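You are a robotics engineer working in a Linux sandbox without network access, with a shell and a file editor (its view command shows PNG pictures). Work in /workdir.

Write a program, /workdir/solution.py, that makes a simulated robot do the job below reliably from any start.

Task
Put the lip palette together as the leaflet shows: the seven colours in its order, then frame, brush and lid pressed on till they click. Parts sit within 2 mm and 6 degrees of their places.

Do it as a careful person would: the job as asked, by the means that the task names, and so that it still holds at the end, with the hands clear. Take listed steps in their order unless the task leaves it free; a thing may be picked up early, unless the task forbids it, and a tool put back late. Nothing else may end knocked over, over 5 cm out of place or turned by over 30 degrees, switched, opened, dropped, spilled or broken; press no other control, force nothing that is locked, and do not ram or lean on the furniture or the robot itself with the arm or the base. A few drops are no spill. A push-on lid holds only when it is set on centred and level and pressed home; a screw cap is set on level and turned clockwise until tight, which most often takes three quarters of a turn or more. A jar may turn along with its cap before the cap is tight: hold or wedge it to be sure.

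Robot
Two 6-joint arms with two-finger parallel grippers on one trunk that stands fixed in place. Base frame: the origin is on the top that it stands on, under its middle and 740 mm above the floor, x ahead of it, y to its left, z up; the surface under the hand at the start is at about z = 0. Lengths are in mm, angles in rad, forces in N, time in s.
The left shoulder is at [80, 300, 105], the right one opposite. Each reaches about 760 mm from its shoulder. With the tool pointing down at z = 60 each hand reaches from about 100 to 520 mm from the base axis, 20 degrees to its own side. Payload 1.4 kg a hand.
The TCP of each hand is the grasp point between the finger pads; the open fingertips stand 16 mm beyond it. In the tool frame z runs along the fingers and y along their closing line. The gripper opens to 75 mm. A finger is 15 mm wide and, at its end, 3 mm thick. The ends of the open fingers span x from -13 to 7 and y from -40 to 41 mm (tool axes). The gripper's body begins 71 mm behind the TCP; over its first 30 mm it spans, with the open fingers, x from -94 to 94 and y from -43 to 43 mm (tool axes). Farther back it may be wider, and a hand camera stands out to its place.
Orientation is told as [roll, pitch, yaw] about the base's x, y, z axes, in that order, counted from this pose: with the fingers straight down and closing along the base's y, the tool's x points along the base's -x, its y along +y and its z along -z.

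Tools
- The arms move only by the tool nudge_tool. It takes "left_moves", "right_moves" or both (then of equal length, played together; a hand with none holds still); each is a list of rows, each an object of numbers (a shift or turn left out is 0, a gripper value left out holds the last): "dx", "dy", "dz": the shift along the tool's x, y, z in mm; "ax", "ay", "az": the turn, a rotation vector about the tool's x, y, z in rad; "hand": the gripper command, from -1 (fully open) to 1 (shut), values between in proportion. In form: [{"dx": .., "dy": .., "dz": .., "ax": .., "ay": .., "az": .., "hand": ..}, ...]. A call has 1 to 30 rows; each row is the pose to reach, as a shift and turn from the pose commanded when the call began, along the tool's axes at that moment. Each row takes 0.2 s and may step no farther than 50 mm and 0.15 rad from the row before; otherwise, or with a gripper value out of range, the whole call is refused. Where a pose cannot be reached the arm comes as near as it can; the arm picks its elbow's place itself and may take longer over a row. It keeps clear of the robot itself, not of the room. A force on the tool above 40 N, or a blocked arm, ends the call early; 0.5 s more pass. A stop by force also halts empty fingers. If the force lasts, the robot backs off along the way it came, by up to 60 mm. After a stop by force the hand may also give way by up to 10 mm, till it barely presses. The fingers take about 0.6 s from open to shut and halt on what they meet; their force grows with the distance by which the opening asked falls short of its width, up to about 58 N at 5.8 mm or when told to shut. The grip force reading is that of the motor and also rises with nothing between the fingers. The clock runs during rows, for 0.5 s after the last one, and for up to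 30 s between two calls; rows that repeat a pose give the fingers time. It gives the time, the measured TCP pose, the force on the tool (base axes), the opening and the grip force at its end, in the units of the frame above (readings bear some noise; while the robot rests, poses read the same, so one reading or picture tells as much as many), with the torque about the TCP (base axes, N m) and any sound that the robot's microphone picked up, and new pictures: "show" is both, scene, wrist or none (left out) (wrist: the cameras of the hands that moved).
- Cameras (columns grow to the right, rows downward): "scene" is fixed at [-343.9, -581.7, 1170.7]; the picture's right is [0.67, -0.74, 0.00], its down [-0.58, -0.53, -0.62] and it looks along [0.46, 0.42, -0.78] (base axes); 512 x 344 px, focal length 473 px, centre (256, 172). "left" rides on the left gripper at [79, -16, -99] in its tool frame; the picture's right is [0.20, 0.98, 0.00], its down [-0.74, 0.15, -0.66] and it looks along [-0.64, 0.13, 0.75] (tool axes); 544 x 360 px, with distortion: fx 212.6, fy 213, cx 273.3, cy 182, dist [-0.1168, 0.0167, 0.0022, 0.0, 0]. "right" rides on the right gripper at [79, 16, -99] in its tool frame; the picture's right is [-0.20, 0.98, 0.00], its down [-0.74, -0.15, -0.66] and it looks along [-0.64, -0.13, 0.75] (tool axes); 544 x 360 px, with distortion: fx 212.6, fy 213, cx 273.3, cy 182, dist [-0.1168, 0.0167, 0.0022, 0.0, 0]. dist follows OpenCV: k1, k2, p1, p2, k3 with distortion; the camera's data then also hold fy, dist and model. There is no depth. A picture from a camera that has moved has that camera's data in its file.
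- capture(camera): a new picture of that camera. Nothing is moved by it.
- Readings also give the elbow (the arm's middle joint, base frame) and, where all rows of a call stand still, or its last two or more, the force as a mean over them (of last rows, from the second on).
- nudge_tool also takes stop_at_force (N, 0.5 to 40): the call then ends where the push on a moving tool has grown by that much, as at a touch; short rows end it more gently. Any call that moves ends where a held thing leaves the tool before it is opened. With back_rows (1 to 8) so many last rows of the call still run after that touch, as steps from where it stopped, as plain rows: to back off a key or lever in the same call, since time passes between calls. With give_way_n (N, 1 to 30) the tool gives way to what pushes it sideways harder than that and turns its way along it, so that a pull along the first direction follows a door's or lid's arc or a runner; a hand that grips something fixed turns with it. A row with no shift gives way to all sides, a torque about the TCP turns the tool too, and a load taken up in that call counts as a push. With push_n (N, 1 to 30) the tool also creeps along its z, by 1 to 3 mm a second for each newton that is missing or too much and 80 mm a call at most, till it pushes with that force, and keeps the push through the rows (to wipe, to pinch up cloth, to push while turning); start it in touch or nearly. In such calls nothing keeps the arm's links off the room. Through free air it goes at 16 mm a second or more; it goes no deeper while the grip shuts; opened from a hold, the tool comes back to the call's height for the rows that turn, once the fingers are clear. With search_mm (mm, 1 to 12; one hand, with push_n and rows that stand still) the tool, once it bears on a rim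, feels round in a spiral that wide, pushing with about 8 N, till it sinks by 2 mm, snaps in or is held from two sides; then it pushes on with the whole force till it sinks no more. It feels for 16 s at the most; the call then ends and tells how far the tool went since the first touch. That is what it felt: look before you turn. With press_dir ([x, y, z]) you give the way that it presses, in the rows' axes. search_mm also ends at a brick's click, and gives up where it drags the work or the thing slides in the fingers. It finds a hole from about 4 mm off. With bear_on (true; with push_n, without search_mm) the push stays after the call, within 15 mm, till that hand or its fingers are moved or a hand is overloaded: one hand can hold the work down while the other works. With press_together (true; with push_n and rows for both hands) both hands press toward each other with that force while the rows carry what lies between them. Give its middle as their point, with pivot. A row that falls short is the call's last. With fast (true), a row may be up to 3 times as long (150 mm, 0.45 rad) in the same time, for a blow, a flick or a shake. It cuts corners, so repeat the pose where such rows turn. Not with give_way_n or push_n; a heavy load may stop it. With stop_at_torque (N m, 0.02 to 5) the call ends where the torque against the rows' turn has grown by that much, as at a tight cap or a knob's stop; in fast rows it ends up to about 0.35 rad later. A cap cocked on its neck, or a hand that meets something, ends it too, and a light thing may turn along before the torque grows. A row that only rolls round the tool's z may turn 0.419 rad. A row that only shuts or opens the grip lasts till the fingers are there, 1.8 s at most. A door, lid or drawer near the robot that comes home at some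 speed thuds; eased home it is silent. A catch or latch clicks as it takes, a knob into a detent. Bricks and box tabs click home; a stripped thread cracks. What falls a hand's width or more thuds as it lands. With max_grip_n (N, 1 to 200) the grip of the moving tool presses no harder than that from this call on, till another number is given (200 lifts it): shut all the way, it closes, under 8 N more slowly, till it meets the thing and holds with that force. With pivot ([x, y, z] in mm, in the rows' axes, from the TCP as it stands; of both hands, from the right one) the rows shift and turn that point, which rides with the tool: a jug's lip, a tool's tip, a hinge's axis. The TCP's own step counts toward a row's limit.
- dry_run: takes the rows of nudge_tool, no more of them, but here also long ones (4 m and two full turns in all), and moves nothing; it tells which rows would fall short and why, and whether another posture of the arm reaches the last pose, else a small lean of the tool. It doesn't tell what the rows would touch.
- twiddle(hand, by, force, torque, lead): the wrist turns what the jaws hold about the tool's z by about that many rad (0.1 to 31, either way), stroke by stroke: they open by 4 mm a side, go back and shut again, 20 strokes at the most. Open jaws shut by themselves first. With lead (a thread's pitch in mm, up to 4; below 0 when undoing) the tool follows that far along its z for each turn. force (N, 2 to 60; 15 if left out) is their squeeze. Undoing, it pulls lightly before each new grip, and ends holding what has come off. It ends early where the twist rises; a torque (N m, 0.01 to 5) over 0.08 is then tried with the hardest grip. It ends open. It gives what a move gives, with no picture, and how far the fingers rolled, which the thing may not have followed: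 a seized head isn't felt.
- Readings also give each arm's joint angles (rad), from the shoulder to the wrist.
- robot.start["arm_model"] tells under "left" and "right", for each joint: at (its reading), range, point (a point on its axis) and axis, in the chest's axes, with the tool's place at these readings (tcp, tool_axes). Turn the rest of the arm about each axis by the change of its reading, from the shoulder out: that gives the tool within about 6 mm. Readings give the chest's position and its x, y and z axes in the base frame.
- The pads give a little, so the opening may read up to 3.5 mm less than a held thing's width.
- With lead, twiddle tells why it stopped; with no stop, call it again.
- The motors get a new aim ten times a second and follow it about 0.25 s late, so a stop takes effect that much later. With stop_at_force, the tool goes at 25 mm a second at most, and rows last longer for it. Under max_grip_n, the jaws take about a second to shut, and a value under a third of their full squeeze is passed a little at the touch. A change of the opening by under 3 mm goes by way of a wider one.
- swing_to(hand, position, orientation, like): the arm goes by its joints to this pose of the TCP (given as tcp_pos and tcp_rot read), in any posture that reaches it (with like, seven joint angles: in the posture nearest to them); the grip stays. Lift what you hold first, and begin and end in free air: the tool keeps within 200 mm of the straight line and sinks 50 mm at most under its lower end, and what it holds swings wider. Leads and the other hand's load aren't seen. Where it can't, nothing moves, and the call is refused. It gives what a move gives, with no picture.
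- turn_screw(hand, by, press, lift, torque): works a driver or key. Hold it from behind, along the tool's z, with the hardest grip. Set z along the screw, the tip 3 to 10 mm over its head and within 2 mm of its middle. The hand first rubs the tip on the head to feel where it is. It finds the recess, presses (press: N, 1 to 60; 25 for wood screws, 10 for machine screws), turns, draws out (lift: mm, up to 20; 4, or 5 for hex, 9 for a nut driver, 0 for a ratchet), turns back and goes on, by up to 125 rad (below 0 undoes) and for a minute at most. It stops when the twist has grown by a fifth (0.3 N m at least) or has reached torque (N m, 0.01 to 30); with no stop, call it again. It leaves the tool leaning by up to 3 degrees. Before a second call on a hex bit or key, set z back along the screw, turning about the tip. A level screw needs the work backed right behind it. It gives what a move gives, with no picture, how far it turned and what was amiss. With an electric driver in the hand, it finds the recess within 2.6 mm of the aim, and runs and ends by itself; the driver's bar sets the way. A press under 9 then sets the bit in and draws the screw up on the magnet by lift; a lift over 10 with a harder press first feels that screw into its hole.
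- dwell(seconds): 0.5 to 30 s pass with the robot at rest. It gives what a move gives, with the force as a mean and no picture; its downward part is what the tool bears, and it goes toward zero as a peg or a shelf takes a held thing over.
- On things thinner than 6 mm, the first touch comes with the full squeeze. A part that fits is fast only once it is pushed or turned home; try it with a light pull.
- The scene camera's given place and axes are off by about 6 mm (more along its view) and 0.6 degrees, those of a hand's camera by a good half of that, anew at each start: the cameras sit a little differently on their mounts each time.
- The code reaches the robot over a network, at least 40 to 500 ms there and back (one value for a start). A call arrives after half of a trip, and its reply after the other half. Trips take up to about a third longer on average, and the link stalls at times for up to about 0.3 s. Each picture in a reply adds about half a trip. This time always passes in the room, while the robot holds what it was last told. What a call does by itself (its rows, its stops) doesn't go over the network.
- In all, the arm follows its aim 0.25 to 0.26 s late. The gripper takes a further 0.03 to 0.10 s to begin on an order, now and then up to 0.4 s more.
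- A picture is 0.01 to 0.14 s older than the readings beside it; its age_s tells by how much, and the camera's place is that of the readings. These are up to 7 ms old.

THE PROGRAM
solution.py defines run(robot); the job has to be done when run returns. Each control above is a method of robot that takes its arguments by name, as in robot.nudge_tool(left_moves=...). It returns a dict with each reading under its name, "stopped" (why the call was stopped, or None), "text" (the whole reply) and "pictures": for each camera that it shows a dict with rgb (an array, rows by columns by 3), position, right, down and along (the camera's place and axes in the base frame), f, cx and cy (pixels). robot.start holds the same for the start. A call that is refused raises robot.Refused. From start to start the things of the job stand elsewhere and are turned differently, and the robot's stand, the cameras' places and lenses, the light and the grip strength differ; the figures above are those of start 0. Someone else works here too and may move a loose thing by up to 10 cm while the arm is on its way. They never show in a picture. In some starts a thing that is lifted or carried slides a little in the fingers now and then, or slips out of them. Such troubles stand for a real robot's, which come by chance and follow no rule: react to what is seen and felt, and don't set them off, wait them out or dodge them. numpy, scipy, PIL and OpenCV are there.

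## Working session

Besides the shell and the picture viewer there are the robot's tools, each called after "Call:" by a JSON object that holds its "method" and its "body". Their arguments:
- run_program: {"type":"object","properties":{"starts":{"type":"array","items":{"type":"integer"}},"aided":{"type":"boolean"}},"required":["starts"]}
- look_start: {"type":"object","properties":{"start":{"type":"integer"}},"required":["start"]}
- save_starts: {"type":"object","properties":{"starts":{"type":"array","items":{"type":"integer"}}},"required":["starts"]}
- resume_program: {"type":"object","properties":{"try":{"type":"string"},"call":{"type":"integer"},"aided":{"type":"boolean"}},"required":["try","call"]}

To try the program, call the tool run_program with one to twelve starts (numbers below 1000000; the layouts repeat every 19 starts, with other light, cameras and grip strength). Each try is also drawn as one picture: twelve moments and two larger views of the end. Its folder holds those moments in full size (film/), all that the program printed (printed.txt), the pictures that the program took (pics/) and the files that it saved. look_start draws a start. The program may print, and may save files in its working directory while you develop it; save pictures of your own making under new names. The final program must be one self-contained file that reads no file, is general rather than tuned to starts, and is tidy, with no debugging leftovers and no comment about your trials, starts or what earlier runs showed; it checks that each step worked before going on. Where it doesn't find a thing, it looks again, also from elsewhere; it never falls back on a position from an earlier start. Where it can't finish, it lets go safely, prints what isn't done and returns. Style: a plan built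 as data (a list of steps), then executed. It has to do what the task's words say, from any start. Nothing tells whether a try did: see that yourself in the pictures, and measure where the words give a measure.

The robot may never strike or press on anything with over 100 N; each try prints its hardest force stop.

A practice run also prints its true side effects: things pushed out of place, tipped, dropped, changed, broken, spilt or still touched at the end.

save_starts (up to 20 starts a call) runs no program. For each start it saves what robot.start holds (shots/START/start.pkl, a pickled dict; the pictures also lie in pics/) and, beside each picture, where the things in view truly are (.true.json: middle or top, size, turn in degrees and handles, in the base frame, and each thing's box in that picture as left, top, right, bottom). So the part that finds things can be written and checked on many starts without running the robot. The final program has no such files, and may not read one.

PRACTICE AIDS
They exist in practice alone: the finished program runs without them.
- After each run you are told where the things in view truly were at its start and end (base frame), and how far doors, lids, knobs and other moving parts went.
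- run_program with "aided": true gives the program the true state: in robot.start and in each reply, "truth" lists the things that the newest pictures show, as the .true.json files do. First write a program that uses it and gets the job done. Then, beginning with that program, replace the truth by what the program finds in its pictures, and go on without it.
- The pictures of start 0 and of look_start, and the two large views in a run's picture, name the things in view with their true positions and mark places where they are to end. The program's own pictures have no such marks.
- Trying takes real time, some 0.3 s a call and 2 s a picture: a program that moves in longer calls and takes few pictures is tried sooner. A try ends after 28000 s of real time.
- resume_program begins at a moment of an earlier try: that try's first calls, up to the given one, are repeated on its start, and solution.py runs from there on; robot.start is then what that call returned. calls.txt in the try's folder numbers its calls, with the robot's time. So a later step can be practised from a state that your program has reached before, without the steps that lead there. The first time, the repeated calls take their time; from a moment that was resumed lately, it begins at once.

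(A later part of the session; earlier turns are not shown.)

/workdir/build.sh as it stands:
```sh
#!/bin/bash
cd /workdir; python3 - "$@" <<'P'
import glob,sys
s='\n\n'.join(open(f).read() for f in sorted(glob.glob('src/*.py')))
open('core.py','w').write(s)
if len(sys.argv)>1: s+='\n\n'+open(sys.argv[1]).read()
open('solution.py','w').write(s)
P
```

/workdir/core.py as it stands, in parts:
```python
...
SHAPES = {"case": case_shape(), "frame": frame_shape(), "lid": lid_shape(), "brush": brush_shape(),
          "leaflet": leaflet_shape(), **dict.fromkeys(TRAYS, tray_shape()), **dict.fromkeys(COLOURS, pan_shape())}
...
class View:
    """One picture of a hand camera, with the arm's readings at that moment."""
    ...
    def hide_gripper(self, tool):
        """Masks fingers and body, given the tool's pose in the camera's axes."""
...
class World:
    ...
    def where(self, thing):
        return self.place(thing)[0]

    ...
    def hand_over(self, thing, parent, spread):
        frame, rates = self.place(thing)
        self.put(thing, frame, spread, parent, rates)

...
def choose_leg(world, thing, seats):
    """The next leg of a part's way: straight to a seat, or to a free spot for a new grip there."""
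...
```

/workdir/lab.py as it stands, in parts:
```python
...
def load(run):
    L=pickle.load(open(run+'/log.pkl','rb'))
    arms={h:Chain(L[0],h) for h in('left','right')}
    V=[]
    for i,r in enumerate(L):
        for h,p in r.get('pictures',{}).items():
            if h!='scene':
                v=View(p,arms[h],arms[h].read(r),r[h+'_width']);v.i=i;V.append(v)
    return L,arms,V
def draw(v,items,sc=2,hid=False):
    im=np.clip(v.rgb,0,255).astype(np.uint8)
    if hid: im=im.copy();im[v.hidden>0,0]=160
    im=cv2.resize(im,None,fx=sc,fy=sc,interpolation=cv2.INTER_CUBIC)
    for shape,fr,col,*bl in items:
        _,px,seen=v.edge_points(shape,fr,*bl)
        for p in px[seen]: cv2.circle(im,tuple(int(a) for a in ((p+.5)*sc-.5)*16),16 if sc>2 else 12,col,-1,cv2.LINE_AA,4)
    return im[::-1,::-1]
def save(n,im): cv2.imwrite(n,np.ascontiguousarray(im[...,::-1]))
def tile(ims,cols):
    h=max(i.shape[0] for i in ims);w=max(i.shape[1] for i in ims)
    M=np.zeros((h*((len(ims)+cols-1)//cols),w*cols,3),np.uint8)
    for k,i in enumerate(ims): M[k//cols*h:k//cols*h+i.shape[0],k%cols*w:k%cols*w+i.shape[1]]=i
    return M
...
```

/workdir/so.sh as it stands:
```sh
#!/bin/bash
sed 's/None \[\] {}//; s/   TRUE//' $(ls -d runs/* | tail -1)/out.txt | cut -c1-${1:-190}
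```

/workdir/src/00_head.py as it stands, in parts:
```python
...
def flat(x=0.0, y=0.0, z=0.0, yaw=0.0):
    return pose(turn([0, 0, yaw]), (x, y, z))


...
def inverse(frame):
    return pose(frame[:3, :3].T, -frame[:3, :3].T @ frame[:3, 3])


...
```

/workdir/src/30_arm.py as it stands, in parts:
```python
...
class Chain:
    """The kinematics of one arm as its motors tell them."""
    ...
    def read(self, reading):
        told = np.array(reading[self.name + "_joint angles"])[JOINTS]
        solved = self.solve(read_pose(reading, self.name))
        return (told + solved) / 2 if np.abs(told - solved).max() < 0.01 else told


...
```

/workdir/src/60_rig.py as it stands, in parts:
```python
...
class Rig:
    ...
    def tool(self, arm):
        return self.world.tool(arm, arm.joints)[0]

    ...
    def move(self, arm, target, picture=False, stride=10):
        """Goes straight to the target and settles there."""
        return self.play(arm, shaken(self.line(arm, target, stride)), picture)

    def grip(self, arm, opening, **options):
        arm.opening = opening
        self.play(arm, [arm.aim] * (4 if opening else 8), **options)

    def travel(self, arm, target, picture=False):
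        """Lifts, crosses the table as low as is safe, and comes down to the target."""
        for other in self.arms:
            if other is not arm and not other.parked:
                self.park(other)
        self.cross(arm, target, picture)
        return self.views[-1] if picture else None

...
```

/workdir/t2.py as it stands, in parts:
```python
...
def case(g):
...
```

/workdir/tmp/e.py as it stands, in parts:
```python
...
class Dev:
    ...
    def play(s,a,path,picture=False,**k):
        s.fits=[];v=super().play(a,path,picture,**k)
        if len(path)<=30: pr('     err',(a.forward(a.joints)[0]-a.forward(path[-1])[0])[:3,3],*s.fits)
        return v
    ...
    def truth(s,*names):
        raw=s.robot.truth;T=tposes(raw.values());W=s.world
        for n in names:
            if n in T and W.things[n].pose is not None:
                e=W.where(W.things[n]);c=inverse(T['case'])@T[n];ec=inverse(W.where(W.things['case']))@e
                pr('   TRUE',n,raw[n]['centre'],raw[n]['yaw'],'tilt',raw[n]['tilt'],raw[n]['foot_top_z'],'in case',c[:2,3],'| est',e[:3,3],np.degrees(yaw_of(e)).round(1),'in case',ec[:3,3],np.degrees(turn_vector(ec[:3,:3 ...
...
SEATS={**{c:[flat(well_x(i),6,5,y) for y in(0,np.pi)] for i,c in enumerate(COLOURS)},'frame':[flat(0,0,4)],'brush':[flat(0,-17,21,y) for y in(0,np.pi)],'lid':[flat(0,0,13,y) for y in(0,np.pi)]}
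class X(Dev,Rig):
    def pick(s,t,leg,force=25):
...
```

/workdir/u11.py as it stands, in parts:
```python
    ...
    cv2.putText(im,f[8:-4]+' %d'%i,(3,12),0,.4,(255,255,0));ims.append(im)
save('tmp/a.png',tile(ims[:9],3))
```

```bash
cd /workdir && ./so.sh > tmp/o.txt; head -12 tmp/o.txt; grep -B3 'w 40\.\|w 39\.' tmp/o.txt | grep TRUE | cut -c1-170; sed -n '/state1/,$p' tmp/o.txt
```

```text
1 r nudge tcp [ 399.  -296.1  118. ] F [-0.3 -0.5 -0.1] w 74.7 
     err [ 0.   0.4 -0. ]
2 r swing tcp [ 399.  -296.1  118. ] F [ 0.3  0.  -0.5] w 74.7 
3 r nudge tcp [ 208.8 -589.8  130. ] F [-0.2  0.2  0.7] w 74.7 
     err [-1.2  0.3 -0. ]
4 l nudge tcp [397.5 296.1 109.4] F [-0.3 -0.3  0.2] w 74.8 
     err [-0.  -0.1 -0.1]
5 l swing tcp [397.3 296.1 109.2] F [ 0.1 -0.1  0.4] w 74.8 
6 l nudge tcp [295.7  75.3  64.7] F [ 1.  -0.4  1.5] w 74.8 
     err [-1.1  0.  -1.1] cas:0.56/156 lea:0.51/28 sec:0.60/23 bei:0.69/47 ora:0.73/28 pur:0.81/14
7 l nudge tcp [297.2  75.5  37.3] F [-0.5 -0.4  0.5] w 45.1 
     err [-0.2  0.5  0.7] cas:0.66/52 lea:0.45/26 sec:0.60/19 bei:0.68/39 ora:0.69/18
saved state1.pkl at call 80
341.9439992904663
81 l nudge tcp [392.4 467.5 114.7] F [-0.2 -1.2  0. ] w 40.2 
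     err [ 1.9  0.7 -2. ]
82 l nudge tcp [210.9 589.4 129.1] F [ 0.4 -0.1 -0.6] w 40.2 
     err [ 0.4 -0.6 -0.8]
83 r nudge tcp [ 274.  -353.9   74.5] F [ 2.4 -0.2  0.8] w 74.7 
     err [-0.   0.4 -0.1]
84 r nudge tcp [ 272.2 -338.    68.4] F [2.6 0.6 1.2] w 74.7 
     err [-0.1  1.2 -0.1] fra:0.66/181 lid:0.69/50 bru:0.81/60 fir:0.58/48
85 r nudge tcp [ 270.7 -338.9   41. ] F [-1.1  0.3 -0.8] w 74.7 
     err [-1.6  0.1 -0.5] fra:0.67/182 lid:0.67/45 bru:0.78/55 fir:0.59/45
86 r nudge tcp [ 271.2 -339.    23.7] F [-0.3 -0.6 -0.2] w 74.7 
     err [-1.1 -0.1  0.1]
 frame [275.0, -318.0, 15.0] -96.0 tilt 0 [5.0, 25.0] in case [272.1   0.2] | est [ 274.4 -317.7    5.1] -95.8 in case [272.   -0.4   5.7] [  0.   -0.  -19.9]
87 r nudge tcp [ 271.7 -338.7   23.8] F [-1.2  0.   0.3] w 57.1 
     err [-0.6  0.2  0.2]
88 r nudge tcp [ 270.9 -338.6   48.3] F [-1.1 -0.5 -0.5] w 57.1 
     err [-0.8  0.1 -1.6] fra:0.70/163 lid:0.68/41 bru:0.78/60 fir:0.58/34
 frame [274.0, -318.0, 40.0] -96.0 tilt 0 [29.0, 50.0] in case [271.9  -0.8] | est [ 273.3 -317.4   30. ] -95.9 in case [271.3  -1.4  30.6] [ -0.9   0.2 -19.9]
   in hand [-21.1  -0.1  18.5] [-10.3  -0.3   2.5]
89 r nudge tcp [273.1 -59.8  61.1] F [-1.  -0.7 -0.2] w 57.1 
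     err [-0.8 -0.2 -1.2] cas:0.73/118 fra:0.70/163 lea:0.49/33 ora:0.65/16 pin:0.66/16 red:0.68/29 pur:0.73/38 bro:0.76/22
 frame [273.0, -46.0, 51.0] -76.0 tilt 2 [38.0, 64.0] in case [ 7.7 64. ] | est [272.5 -46.3  39.7] -76.1 in case [ 8.2 63.6 39.8] [-0.3 -1.4 -0.2]
 case [209.0, -54.0, 5.0] -76.0 tilt 0 [0.0, 9.0] in case [0. 0.] | est [208.8 -53.7  -0.1] -76.0 in case [0. 0. 0.] [0. 0. 0.]
90 r nudge tcp [272.1 -60.2  45.3] F [-1.2 -2.  -1.8] w 57.1 
     err [-1.7 -0.8 -0.9] cas:0.69/127 fra:0.70/163 lea:0.47/32 pin:0.56/16 red:0.61/29 pur:0.77/38 bro:0.59/40
 frame [268.0, -39.0, 38.0] -76.0 tilt 1 [27.0, 49.0] in case [-0.3 60.9] | est [267.  -38.6  27.7] -75.6 in case [-0.6 60.1 27.8] [-0.1 -0.2  0.4]
 case [209.0, -54.0, 5.0] -76.0 tilt 0 [0.0, 9.0] in case [0. 0.] | est [208.7 -53.8  -0.1] -76.0 in case [0. 0. 0.] [0. 0. 0.]
91 r nudge tcp [213.3 -75.3  45.6] F [ 0.8  1.2 -0.2] w 57.1 
     err [-0.1 -1.  -0.6] fra:0.68/163 lea:0.48/27
 frame [209.0, -56.0, 38.0] -76.0 tilt 1 [27.0, 48.0] in case [ 1.9 -0.5] | est [208.2 -55.   27.1] -76.1 in case [ 1.1 -0.8 27.2] [-0.5 -0.1 -0.1]
92 r nudge tcp [212.5 -75.   39.5] F [ 0.2 -0.1 -0.3] w 57.1 
     err [-1.  -0.7 -0.7] fra:0.66/163 lea:0.49/27
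 frame [209.0, -55.0, 32.0] -76.0 tilt 1 [21.0, 42.0] in case [ 1.  -0.2] | est [207.7 -54.6  21.3] -76.0 in case [ 0.5 -1.2 21.3] [-0.2 -0.2  0. ]
saved state.pkl at call 92
```

```bash
cd /workdir && cat > sp.py <<'E'
# sp.py run calls [scale] [overlay names] [cols]
from lab import *
import sys,glob
run=glob.glob('runs/%s*'%sys.argv[1])[0];L=pickle.load(open(run+'/log.pkl','rb'));sc=float(sys.argv[3]) if len(sys.argv)>3 else 1.4
names=sys.argv[4].split(',') if len(sys.argv)>4 else []
arms={h:Chain(L[0],h) for h in('left','right')};ims=[]
for i in eval(sys.argv[2]):
    r=L[i]
    for h,p in r.get('pictures',{}).items():
        if h=='scene': continue
        v=View(p,arms[h],arms[h].read(r),r[h+'_width'])
        if 'toolcam' in r: v.hide_gripper(r['toolcam'])
        G=r.get('guess',{});it=[(SHAPES[n],G[n],(0,255,255) if n in r['seen'] else (255,255,0),[(G[m],lo,hi) for m in G if m!=n for lo,hi in SHAPES[m].solids]) for n in G if n in names or 'all' in names]
        im=np.ascontiguousarray(draw(v,it,sc));cv2.putText(im,str(i),(4,14),0,.5,(255,255,0));ims.append(im)
save('tmp/a.png',tile(ims,int(sys.argv[5]) if len(sys.argv)>5 else 2))
E
python3 sp.py 013 88,89,90,92 1.45
```

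```text
(no output)
```

View /workdir/tmp/a.png

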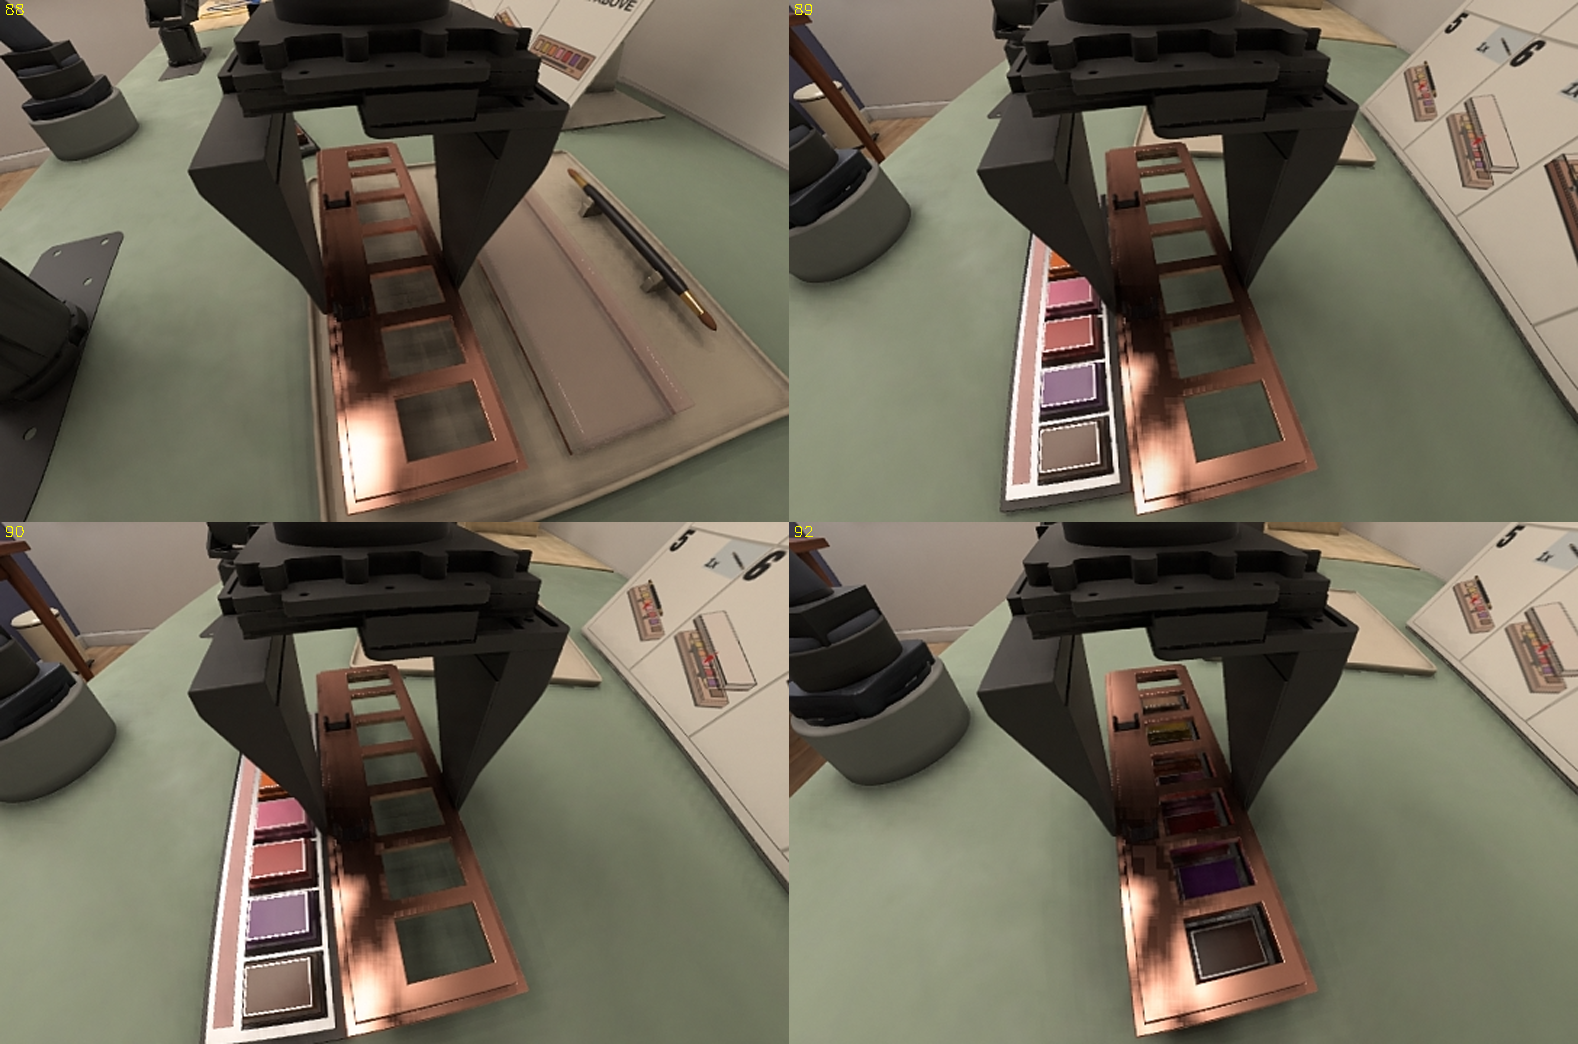

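```bash
cd /workdir
cat > e5.py <<'E'
def run(robot):
    x=X.load(robot,'/workdir/runs/013_start0/state.pkl');W=x.world;case=W.things['case'];a=x.arms[1]
    try:
        n='frame';t=W.things[n];seat=SEATS[n][0]
        goal=lambda h,y=0:flat(z=h)@W.where(case)@flat(0,y)@seat@inverse(t.pose)
        x.move(a,goal(16),True);x.truth(n,'case')
        x.move(a,goal(8),True,stride=3);x.truth(n,'case')
        x.move(a,goal(-1),True,stride=3);x.truth(n,'case')
        for f in (5,10,15,20,25,30):
            x.play(a,[a.aim]*8,True,push_n=f);x.truth(n,'case')
            if 'click' in x.heard: break
        x.grip(a,75);W.hand_over(t,case,[1,1,2,.01,.01,.01]);x.move(a,flat(z=35)@x.tool(a),True);x.truth(n,'case')
        x.save('state1.pkl')
        n='brush';t=W.things[n];leg,fin=choose_leg(W,t,SEATS[n]);a=leg.arm;seat=inverse(W.where(case))@leg.goal
        x.pick(t,leg,40)
        x.travel(a,goal(25),True);x.truth(n,'case');x.move(a,goal(10),True);x.truth(n,'case')
    finally: x.save()
E
cat x1.py x2.py e5.py > tmp/e.py; ./build.sh tmp/e.py
```

```text
(no output)
```

Call:
{"method": "resume_program", "body": {"try": "013_start0", "call": 92, "aided": true}}

```text
start 0: the program crashed; ended at 349 s after 10 calls; force stops 1, the hardest at 40 N; side effects: none; picture: runs/014_start0/film.png
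truly, at the start (base frame, mm): palette case middle [209.0, -54.0, 5.0], turned -76.0 degrees; beige colour pan middle [297.0, 76.0, 7.0], turned -106.0 degrees; gold colour pan middle [376.0, 403.0, 7.0], turned -178.0 degrees; orange colour pan middle [173.0, 171.0, 7.0], turned 100.0 degrees; pink colour pan middle [247.0, 303.0, 12.0], turned -124.0 degrees; red colour pan middle [371.0, 328.0, 12.0], turned 93.0 degrees; purple colour pan middle [427.0, 168.0, 12.0], turned 134.0 degrees; brown colour pan middle [343.0, 185.0, 12.0], turned -1.0 degrees; palette frame middle [275.0, -318.0, 15.0], turned -96.0 degrees; lip brush middle [438.0, -334.0, 19.0], turned -96.0 degrees; clear palette lid middle [364.0, -327.0, 13.0], turned -96.0 degrees; cover tray middle [351.0, -325.0, 10.0], turned -96.0 degrees; refill tray middle [345.0, 235.0, 5.0], turned -90.0 degrees; palette leaflet middle [595.0, 39.0, 133.0], turned -89.0 degrees
truly, at the end (base frame, mm): beige colour pan middle [196.0, 27.0, 12.0], turned -76.0 degrees; gold colour pan middle [202.0, 0.0, 12.0], turned 104.0 degrees; orange colour pan middle [209.0, -26.0, 12.0], turned 104.0 degrees; pink colour pan middle [215.0, -52.0, 12.0], turned 104.0 degrees; red colour pan middle [222.0, -79.0, 12.0], turned -76.0 degrees; purple colour pan middle [228.0, -105.0, 12.0], turned 104.0 degrees; brown colour pan middle [235.0, -131.0, 12.0], turned -76.0 degrees; palette frame middle [209.0, -54.0, 15.0], turned -76.0 degrees; lip brush middle [438.0, -334.0, 19.0], turned -96.0 degrees; clear palette lid middle [364.0, -327.0, 13.0], turned -96.0 degrees; cover tray middle [351.0, -325.0, 10.0], turned -96.0 degrees; refill tray middle [345.0, 235.0, 5.0], turned -90.0 degrees; palette leaflet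 middle [595.0, 39.0, 133.0], turned -89.0 degrees
Traceback (most recent call last):
  File "solution.py", line 1022, in run
    x.grip(a,75);W.hand_over(t,case,[1,1,2,.01,.01,.01]);x.move(a,flat(z=35)@x.tool(a),True);x.truth(n,'case')
    ~~~~~~^^^^^^
  File "solution.py", line 868, in grip
    self.play(arm, [arm.aim] * (4 if opening else 8), **options)
    ~~~~~~~~~^^^^^^^^^^^^^^^^^^^^^^^^^^^^^^^^^^^^^^^^^^^^^^^^^^^
  File "solution.py", line 964, in play
    s.fits=[];v=super().play(a,path,picture,**k)
                ~~~~~~~~~~~~^^^^^^^^^^^^^^^^^^^^
  File "solution.py", line 833, in play
    require(not reply["stopped"], f"the {arm.name} arm was stopped: {reply['stopped']}")
    ~~~~~~~^^^^^^^^^^^^^^^^^^^^^^^^^^^^^^^^^^^^^^^^^^^^^^^^^^^^^^^^^^^^^^^^^^^^^^^^^^^^^
  File "solution.py", line 785, in require
    raise Trouble(complaint)
<run_path>.Trouble: the right arm was stopped: stopped in row 1 (right hand): the force on the tool passed its limit at 40 N (the readings are from after the stop); the commanded pose is now the measured one
```

```bash
cd /workdir && ./so.sh 230
```

```text
93 r nudge tcp [213.6 -74.7  37.2] F [1.1 2.3 1.3] w 56.8 
     err [ 0.1 -0.4 -0.9] cas:0.54/24 fra:0.65/163 lea:0.46/27
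 frame [209.0, -54.0, 30.0] -76.0 tilt 1 [19.0, 40.0] in case [0. 0.] | est [209.4 -57.   18.8] -76.2 in case [ 3.3 -0.2 18.9] [-0.3 -0.3 -0.2]
 case [209.0, -54.0, 5.0] -76.0 tilt 0 [0.0, 9.0] in case [0. 0.] | est [208.7 -53.8  -0.1] -76.0 in case [0. 0. 0.] [0. 0. 0.]
94 r nudge tcp [213.2 -74.7  28.8] F [0.2 1.7 0. ] w 56.8 
     err [-0.3 -0.4 -1.3] !cas:0.43/30 fra:0.68/155 lea:0.48/25
 frame [209.0, -52.0, 22.0] -76.0 tilt 1 [11.0, 32.0] in case [-1.9  0.5] | est [208.5 -54.1  10.8] -76.1 in case [ 0.3 -0.3 10.9] [-0.2 -0.2 -0.1]
 case [209.0, -54.0, 5.0] -76.0 tilt 0 [0.0, 9.0] in case [0. 0.] | est [208.7 -53.8  -0.1] -76.0 in case [0. 0. 0.] [0. 0. 0.]
95 r nudge tcp [212.7 -76.4  22.8] F [-1.  -3.9  0.9] w 56.8 
     err [-0.8 -2.2  1.8] cas:0.51/34 fra:0.71/111 !lea:0.43/25 !gol:0.41/20 !ora:0.27/23 !pur:0.30/27 !bro:0.49/27
 frame [209.0, -53.0, 16.0] -76.0 tilt 1 [5.0, 27.0] in case [-1.   0.2] | est [206.6 -57.6   3.5] -76.0 in case [ 3.2 -3.   3.5] [-0.2 -0.5  0. ]
 case [209.0, -54.0, 5.0] -76.0 tilt 0 [0.0, 9.0] in case [0. 0.] | est [208.7 -53.7  -0. ] -76.0 in case [0. 0. 0.] [0. 0. 0.]
96 r nudge tcp [211.4 -78.   21. ] F [0.2 0.3 5.2] w 56.8  heard: snap
     err [-0.7 -2.1  1.2] cas:0.51/40 fra:0.71/108 !lea:0.42/25 !gol:0.32/20 !ora:0.29/23 !pin:0.40/18 !red:0.23/22 !pur:0.42/29 bro:0.53/27
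 frame [209.0, -54.0, 16.0] -76.0 tilt 1 [5.0, 26.0] in case [0. 0.] | est [206.6 -57.9   2.4] -76.2 in case [ 3.5 -3.1  2.4] [-0.2 -0.5 -0.2]
 case [209.0, -54.0, 5.0] -76.0 tilt 1 [0.0, 10.0] in case [0. 0.] | est [208.7 -53.7  -0.1] -76.0 in case [0. 0. 0.] [0. 0. 0.]
97 r nudge tcp [211.2 -78.3  20.2] F [1.  0.3 9.8] w 56.8 
     err [-0.1  0.  -0.2] cas:0.51/38 fra:0.71/108 !lea:0.42/25 !gol:0.19/21 !ora:0.23/28 !pin:0.43/22 !red:0.24/22 !pur:0.40/30 bro:0.53/28
 frame [209.0, -54.0, 16.0] -76.0 tilt 1 [5.0, 26.0] in case [0. 0.] | est [206.6 -57.8   2.1] -76.2 in case [ 3.5 -3.   2.2] [-0.2 -0.5 -0.2]
 case [209.0, -54.0, 5.0] -76.0 tilt 1 [0.0, 10.0] in case [0. 0.] | est [208.7 -53.7  -0.1] -76.0 in case [0. 0. 0.] [0. 0. 0.]
98 r nudge tcp [211.  -78.2  19.6] F [ 0.5  1.5 15. ] w 56.8 
     err [-0.2  0.1 -0.5] cas:0.51/40 fra:0.71/108 !lea:0.38/25 !gol:0.18/21 !ora:0.33/46 !pin:0.42/28 !red:0.23/22 !pur:0.40/30 bro:0.54/28
 frame [209.0, -54.0, 16.0] -76.0 tilt 1 [5.0, 26.0] in case [0. 0.] | est [206.5 -57.7   1.6] -76.2 in case [ 3.4 -3.1  1.7] [-0.2 -0.5 -0.2]
 case [209.0, -54.0, 5.0] -76.0 tilt 1 [0.0, 10.0] in case [0. 0.] | est [208.7 -53.7  -0.1] -76.0 in case [0. 0. 0.] [0. 0. 0.]
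99 r nudge tcp [211.4 -78.2  19.2] F [-0.9  0.2 19.4] w 56.8 
     err [ 0.3 -0.  -0.5] cas:0.44/64 fra:0.70/109 !lea:0.38/25 !gol:0.14/21 !ora:0.33/46 pin:0.45/28 !red:0.31/22 !pur:0.42/30 bro:0.51/29
 frame [209.0, -54.0, 16.0] -76.0 tilt 1 [5.0, 26.0] in case [0. 0.] | est [207.1 -57.7   0.8] -76.3 in case [ 3.4 -2.5  0.9] [-0.1 -0.5 -0.3]
 case [209.0, -54.0, 5.0] -76.0 tilt 1 [0.0, 10.0] in case [0. 0.] | est [208.7 -53.7  -0.1] -76.0 in case [0. 0. 0.] [0. 0. 0.]
100 r nudge tcp [211.5 -78.   17.7] F [ 0.8  0.5 24.2] w 57.2 
     err [-0.2  0.2 -1.2] !cas:0.30/133 fra:0.66/104 !lea:0.38/25 !gol:0.49/37 !ora:0.35/46 pin:0.43/28 !red:0.29/23 !pur:0.37/33 bro:0.46/45
 frame [209.0, -54.0, 15.0] -76.0 tilt 0 [5.0, 25.0] in case [0. 0.] | est [207.2 -57.4  -0.2] -76.3 in case [ 3.2 -2.3 -0.2] [ 0.  -0.4 -0.3]
 case [209.0, -54.0, 5.0] -76.0 tilt 0 [0.0, 9.0] in case [0. 0.] | est [208.7 -53.7  -0.1] -76.0 in case [0. 0. 0.] [0. 0. 0.]
101 r nudge tcp [211.1 -78.9  15.8] F [-1.  -1.3 29.5] w 57.2 
     err [-0.6 -1.  -2. ] !cas:0.24/156 fra:0.65/90 !lea:0.01/24 gol:0.65/32 ora:0.47/46 !pin:0.21/29 !red:0.37/16 pur:0.44/31 bro:0.44/45
 frame [209.0, -54.0, 15.0] -76.0 tilt 0 [5.0, 25.0] in case [0. 0.] | est [206.2 -58.5  -2.3] -76.2 in case [ 4.1 -3.5 -2.2] [-0.1 -0.8 -0.2]
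 case [209.0, -54.0, 5.0] -76.0 tilt 0 [0.0, 9.0] in case [0. 0.] | est [208.7 -53.7  -0.1] -76.0 in case [0. 0. 0.] [0. 0. 0.]
102 r nudge tcp [212.6 -80.1  15.7] F [-0.5 -0.2  0.7] w 69.9 stopped in row 1 (right hand): the force on the tool passed its limit at 40 N (the readings are from after the stop); the commanded pose is now the measured one stops s
saved state.pkl at call 102
```

```bash
cd /workdir && ls && wc -l src/*.py x1.py x2.py lab.py && cat build.sh
```

```text
ba.py
build.sh
core.py
dev0.py
e1.py
e2.py
e3.py
e4.py
e5.py
gfit.py
lab.py
mont.py
pics
runs
shots
so.sh
solution.py
sp.py
src
start0
survey_prog.py
t1.py
t2.py
t3.py
t4.py
t5.py
t6.py
t7.py
t8.py
t9.py
tmp
trk0.py
u1.py
u10.py
u11.py
u12.py
u2.py
u3.py
u4.py
u5.py
u6.py
u7.py
u8.py
u9.py
vis0.py
x0.py
x1.py
x2.py
   92 src/00_head.py
  153 src/10_shapes.py
  171 src/20_view.py
   96 src/30_arm.py
  140 src/40_world.py
  107 src/50_plan.py
  168 src/60_rig.py
   51 x1.py
   18 x2.py
   59 lab.py
 1055 total
#!/bin/bash
cd /workdir; python3 - "$@" <<'P'
import glob,sys
s='\n\n'.join(open(f).read() for f in sorted(glob.glob('src/*.py')))
open('core.py','w').write(s)
if len(sys.argv)>1: s+='\n\n'+open(sys.argv[1]).read()
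open('solution.py','w').write(s)
P
```

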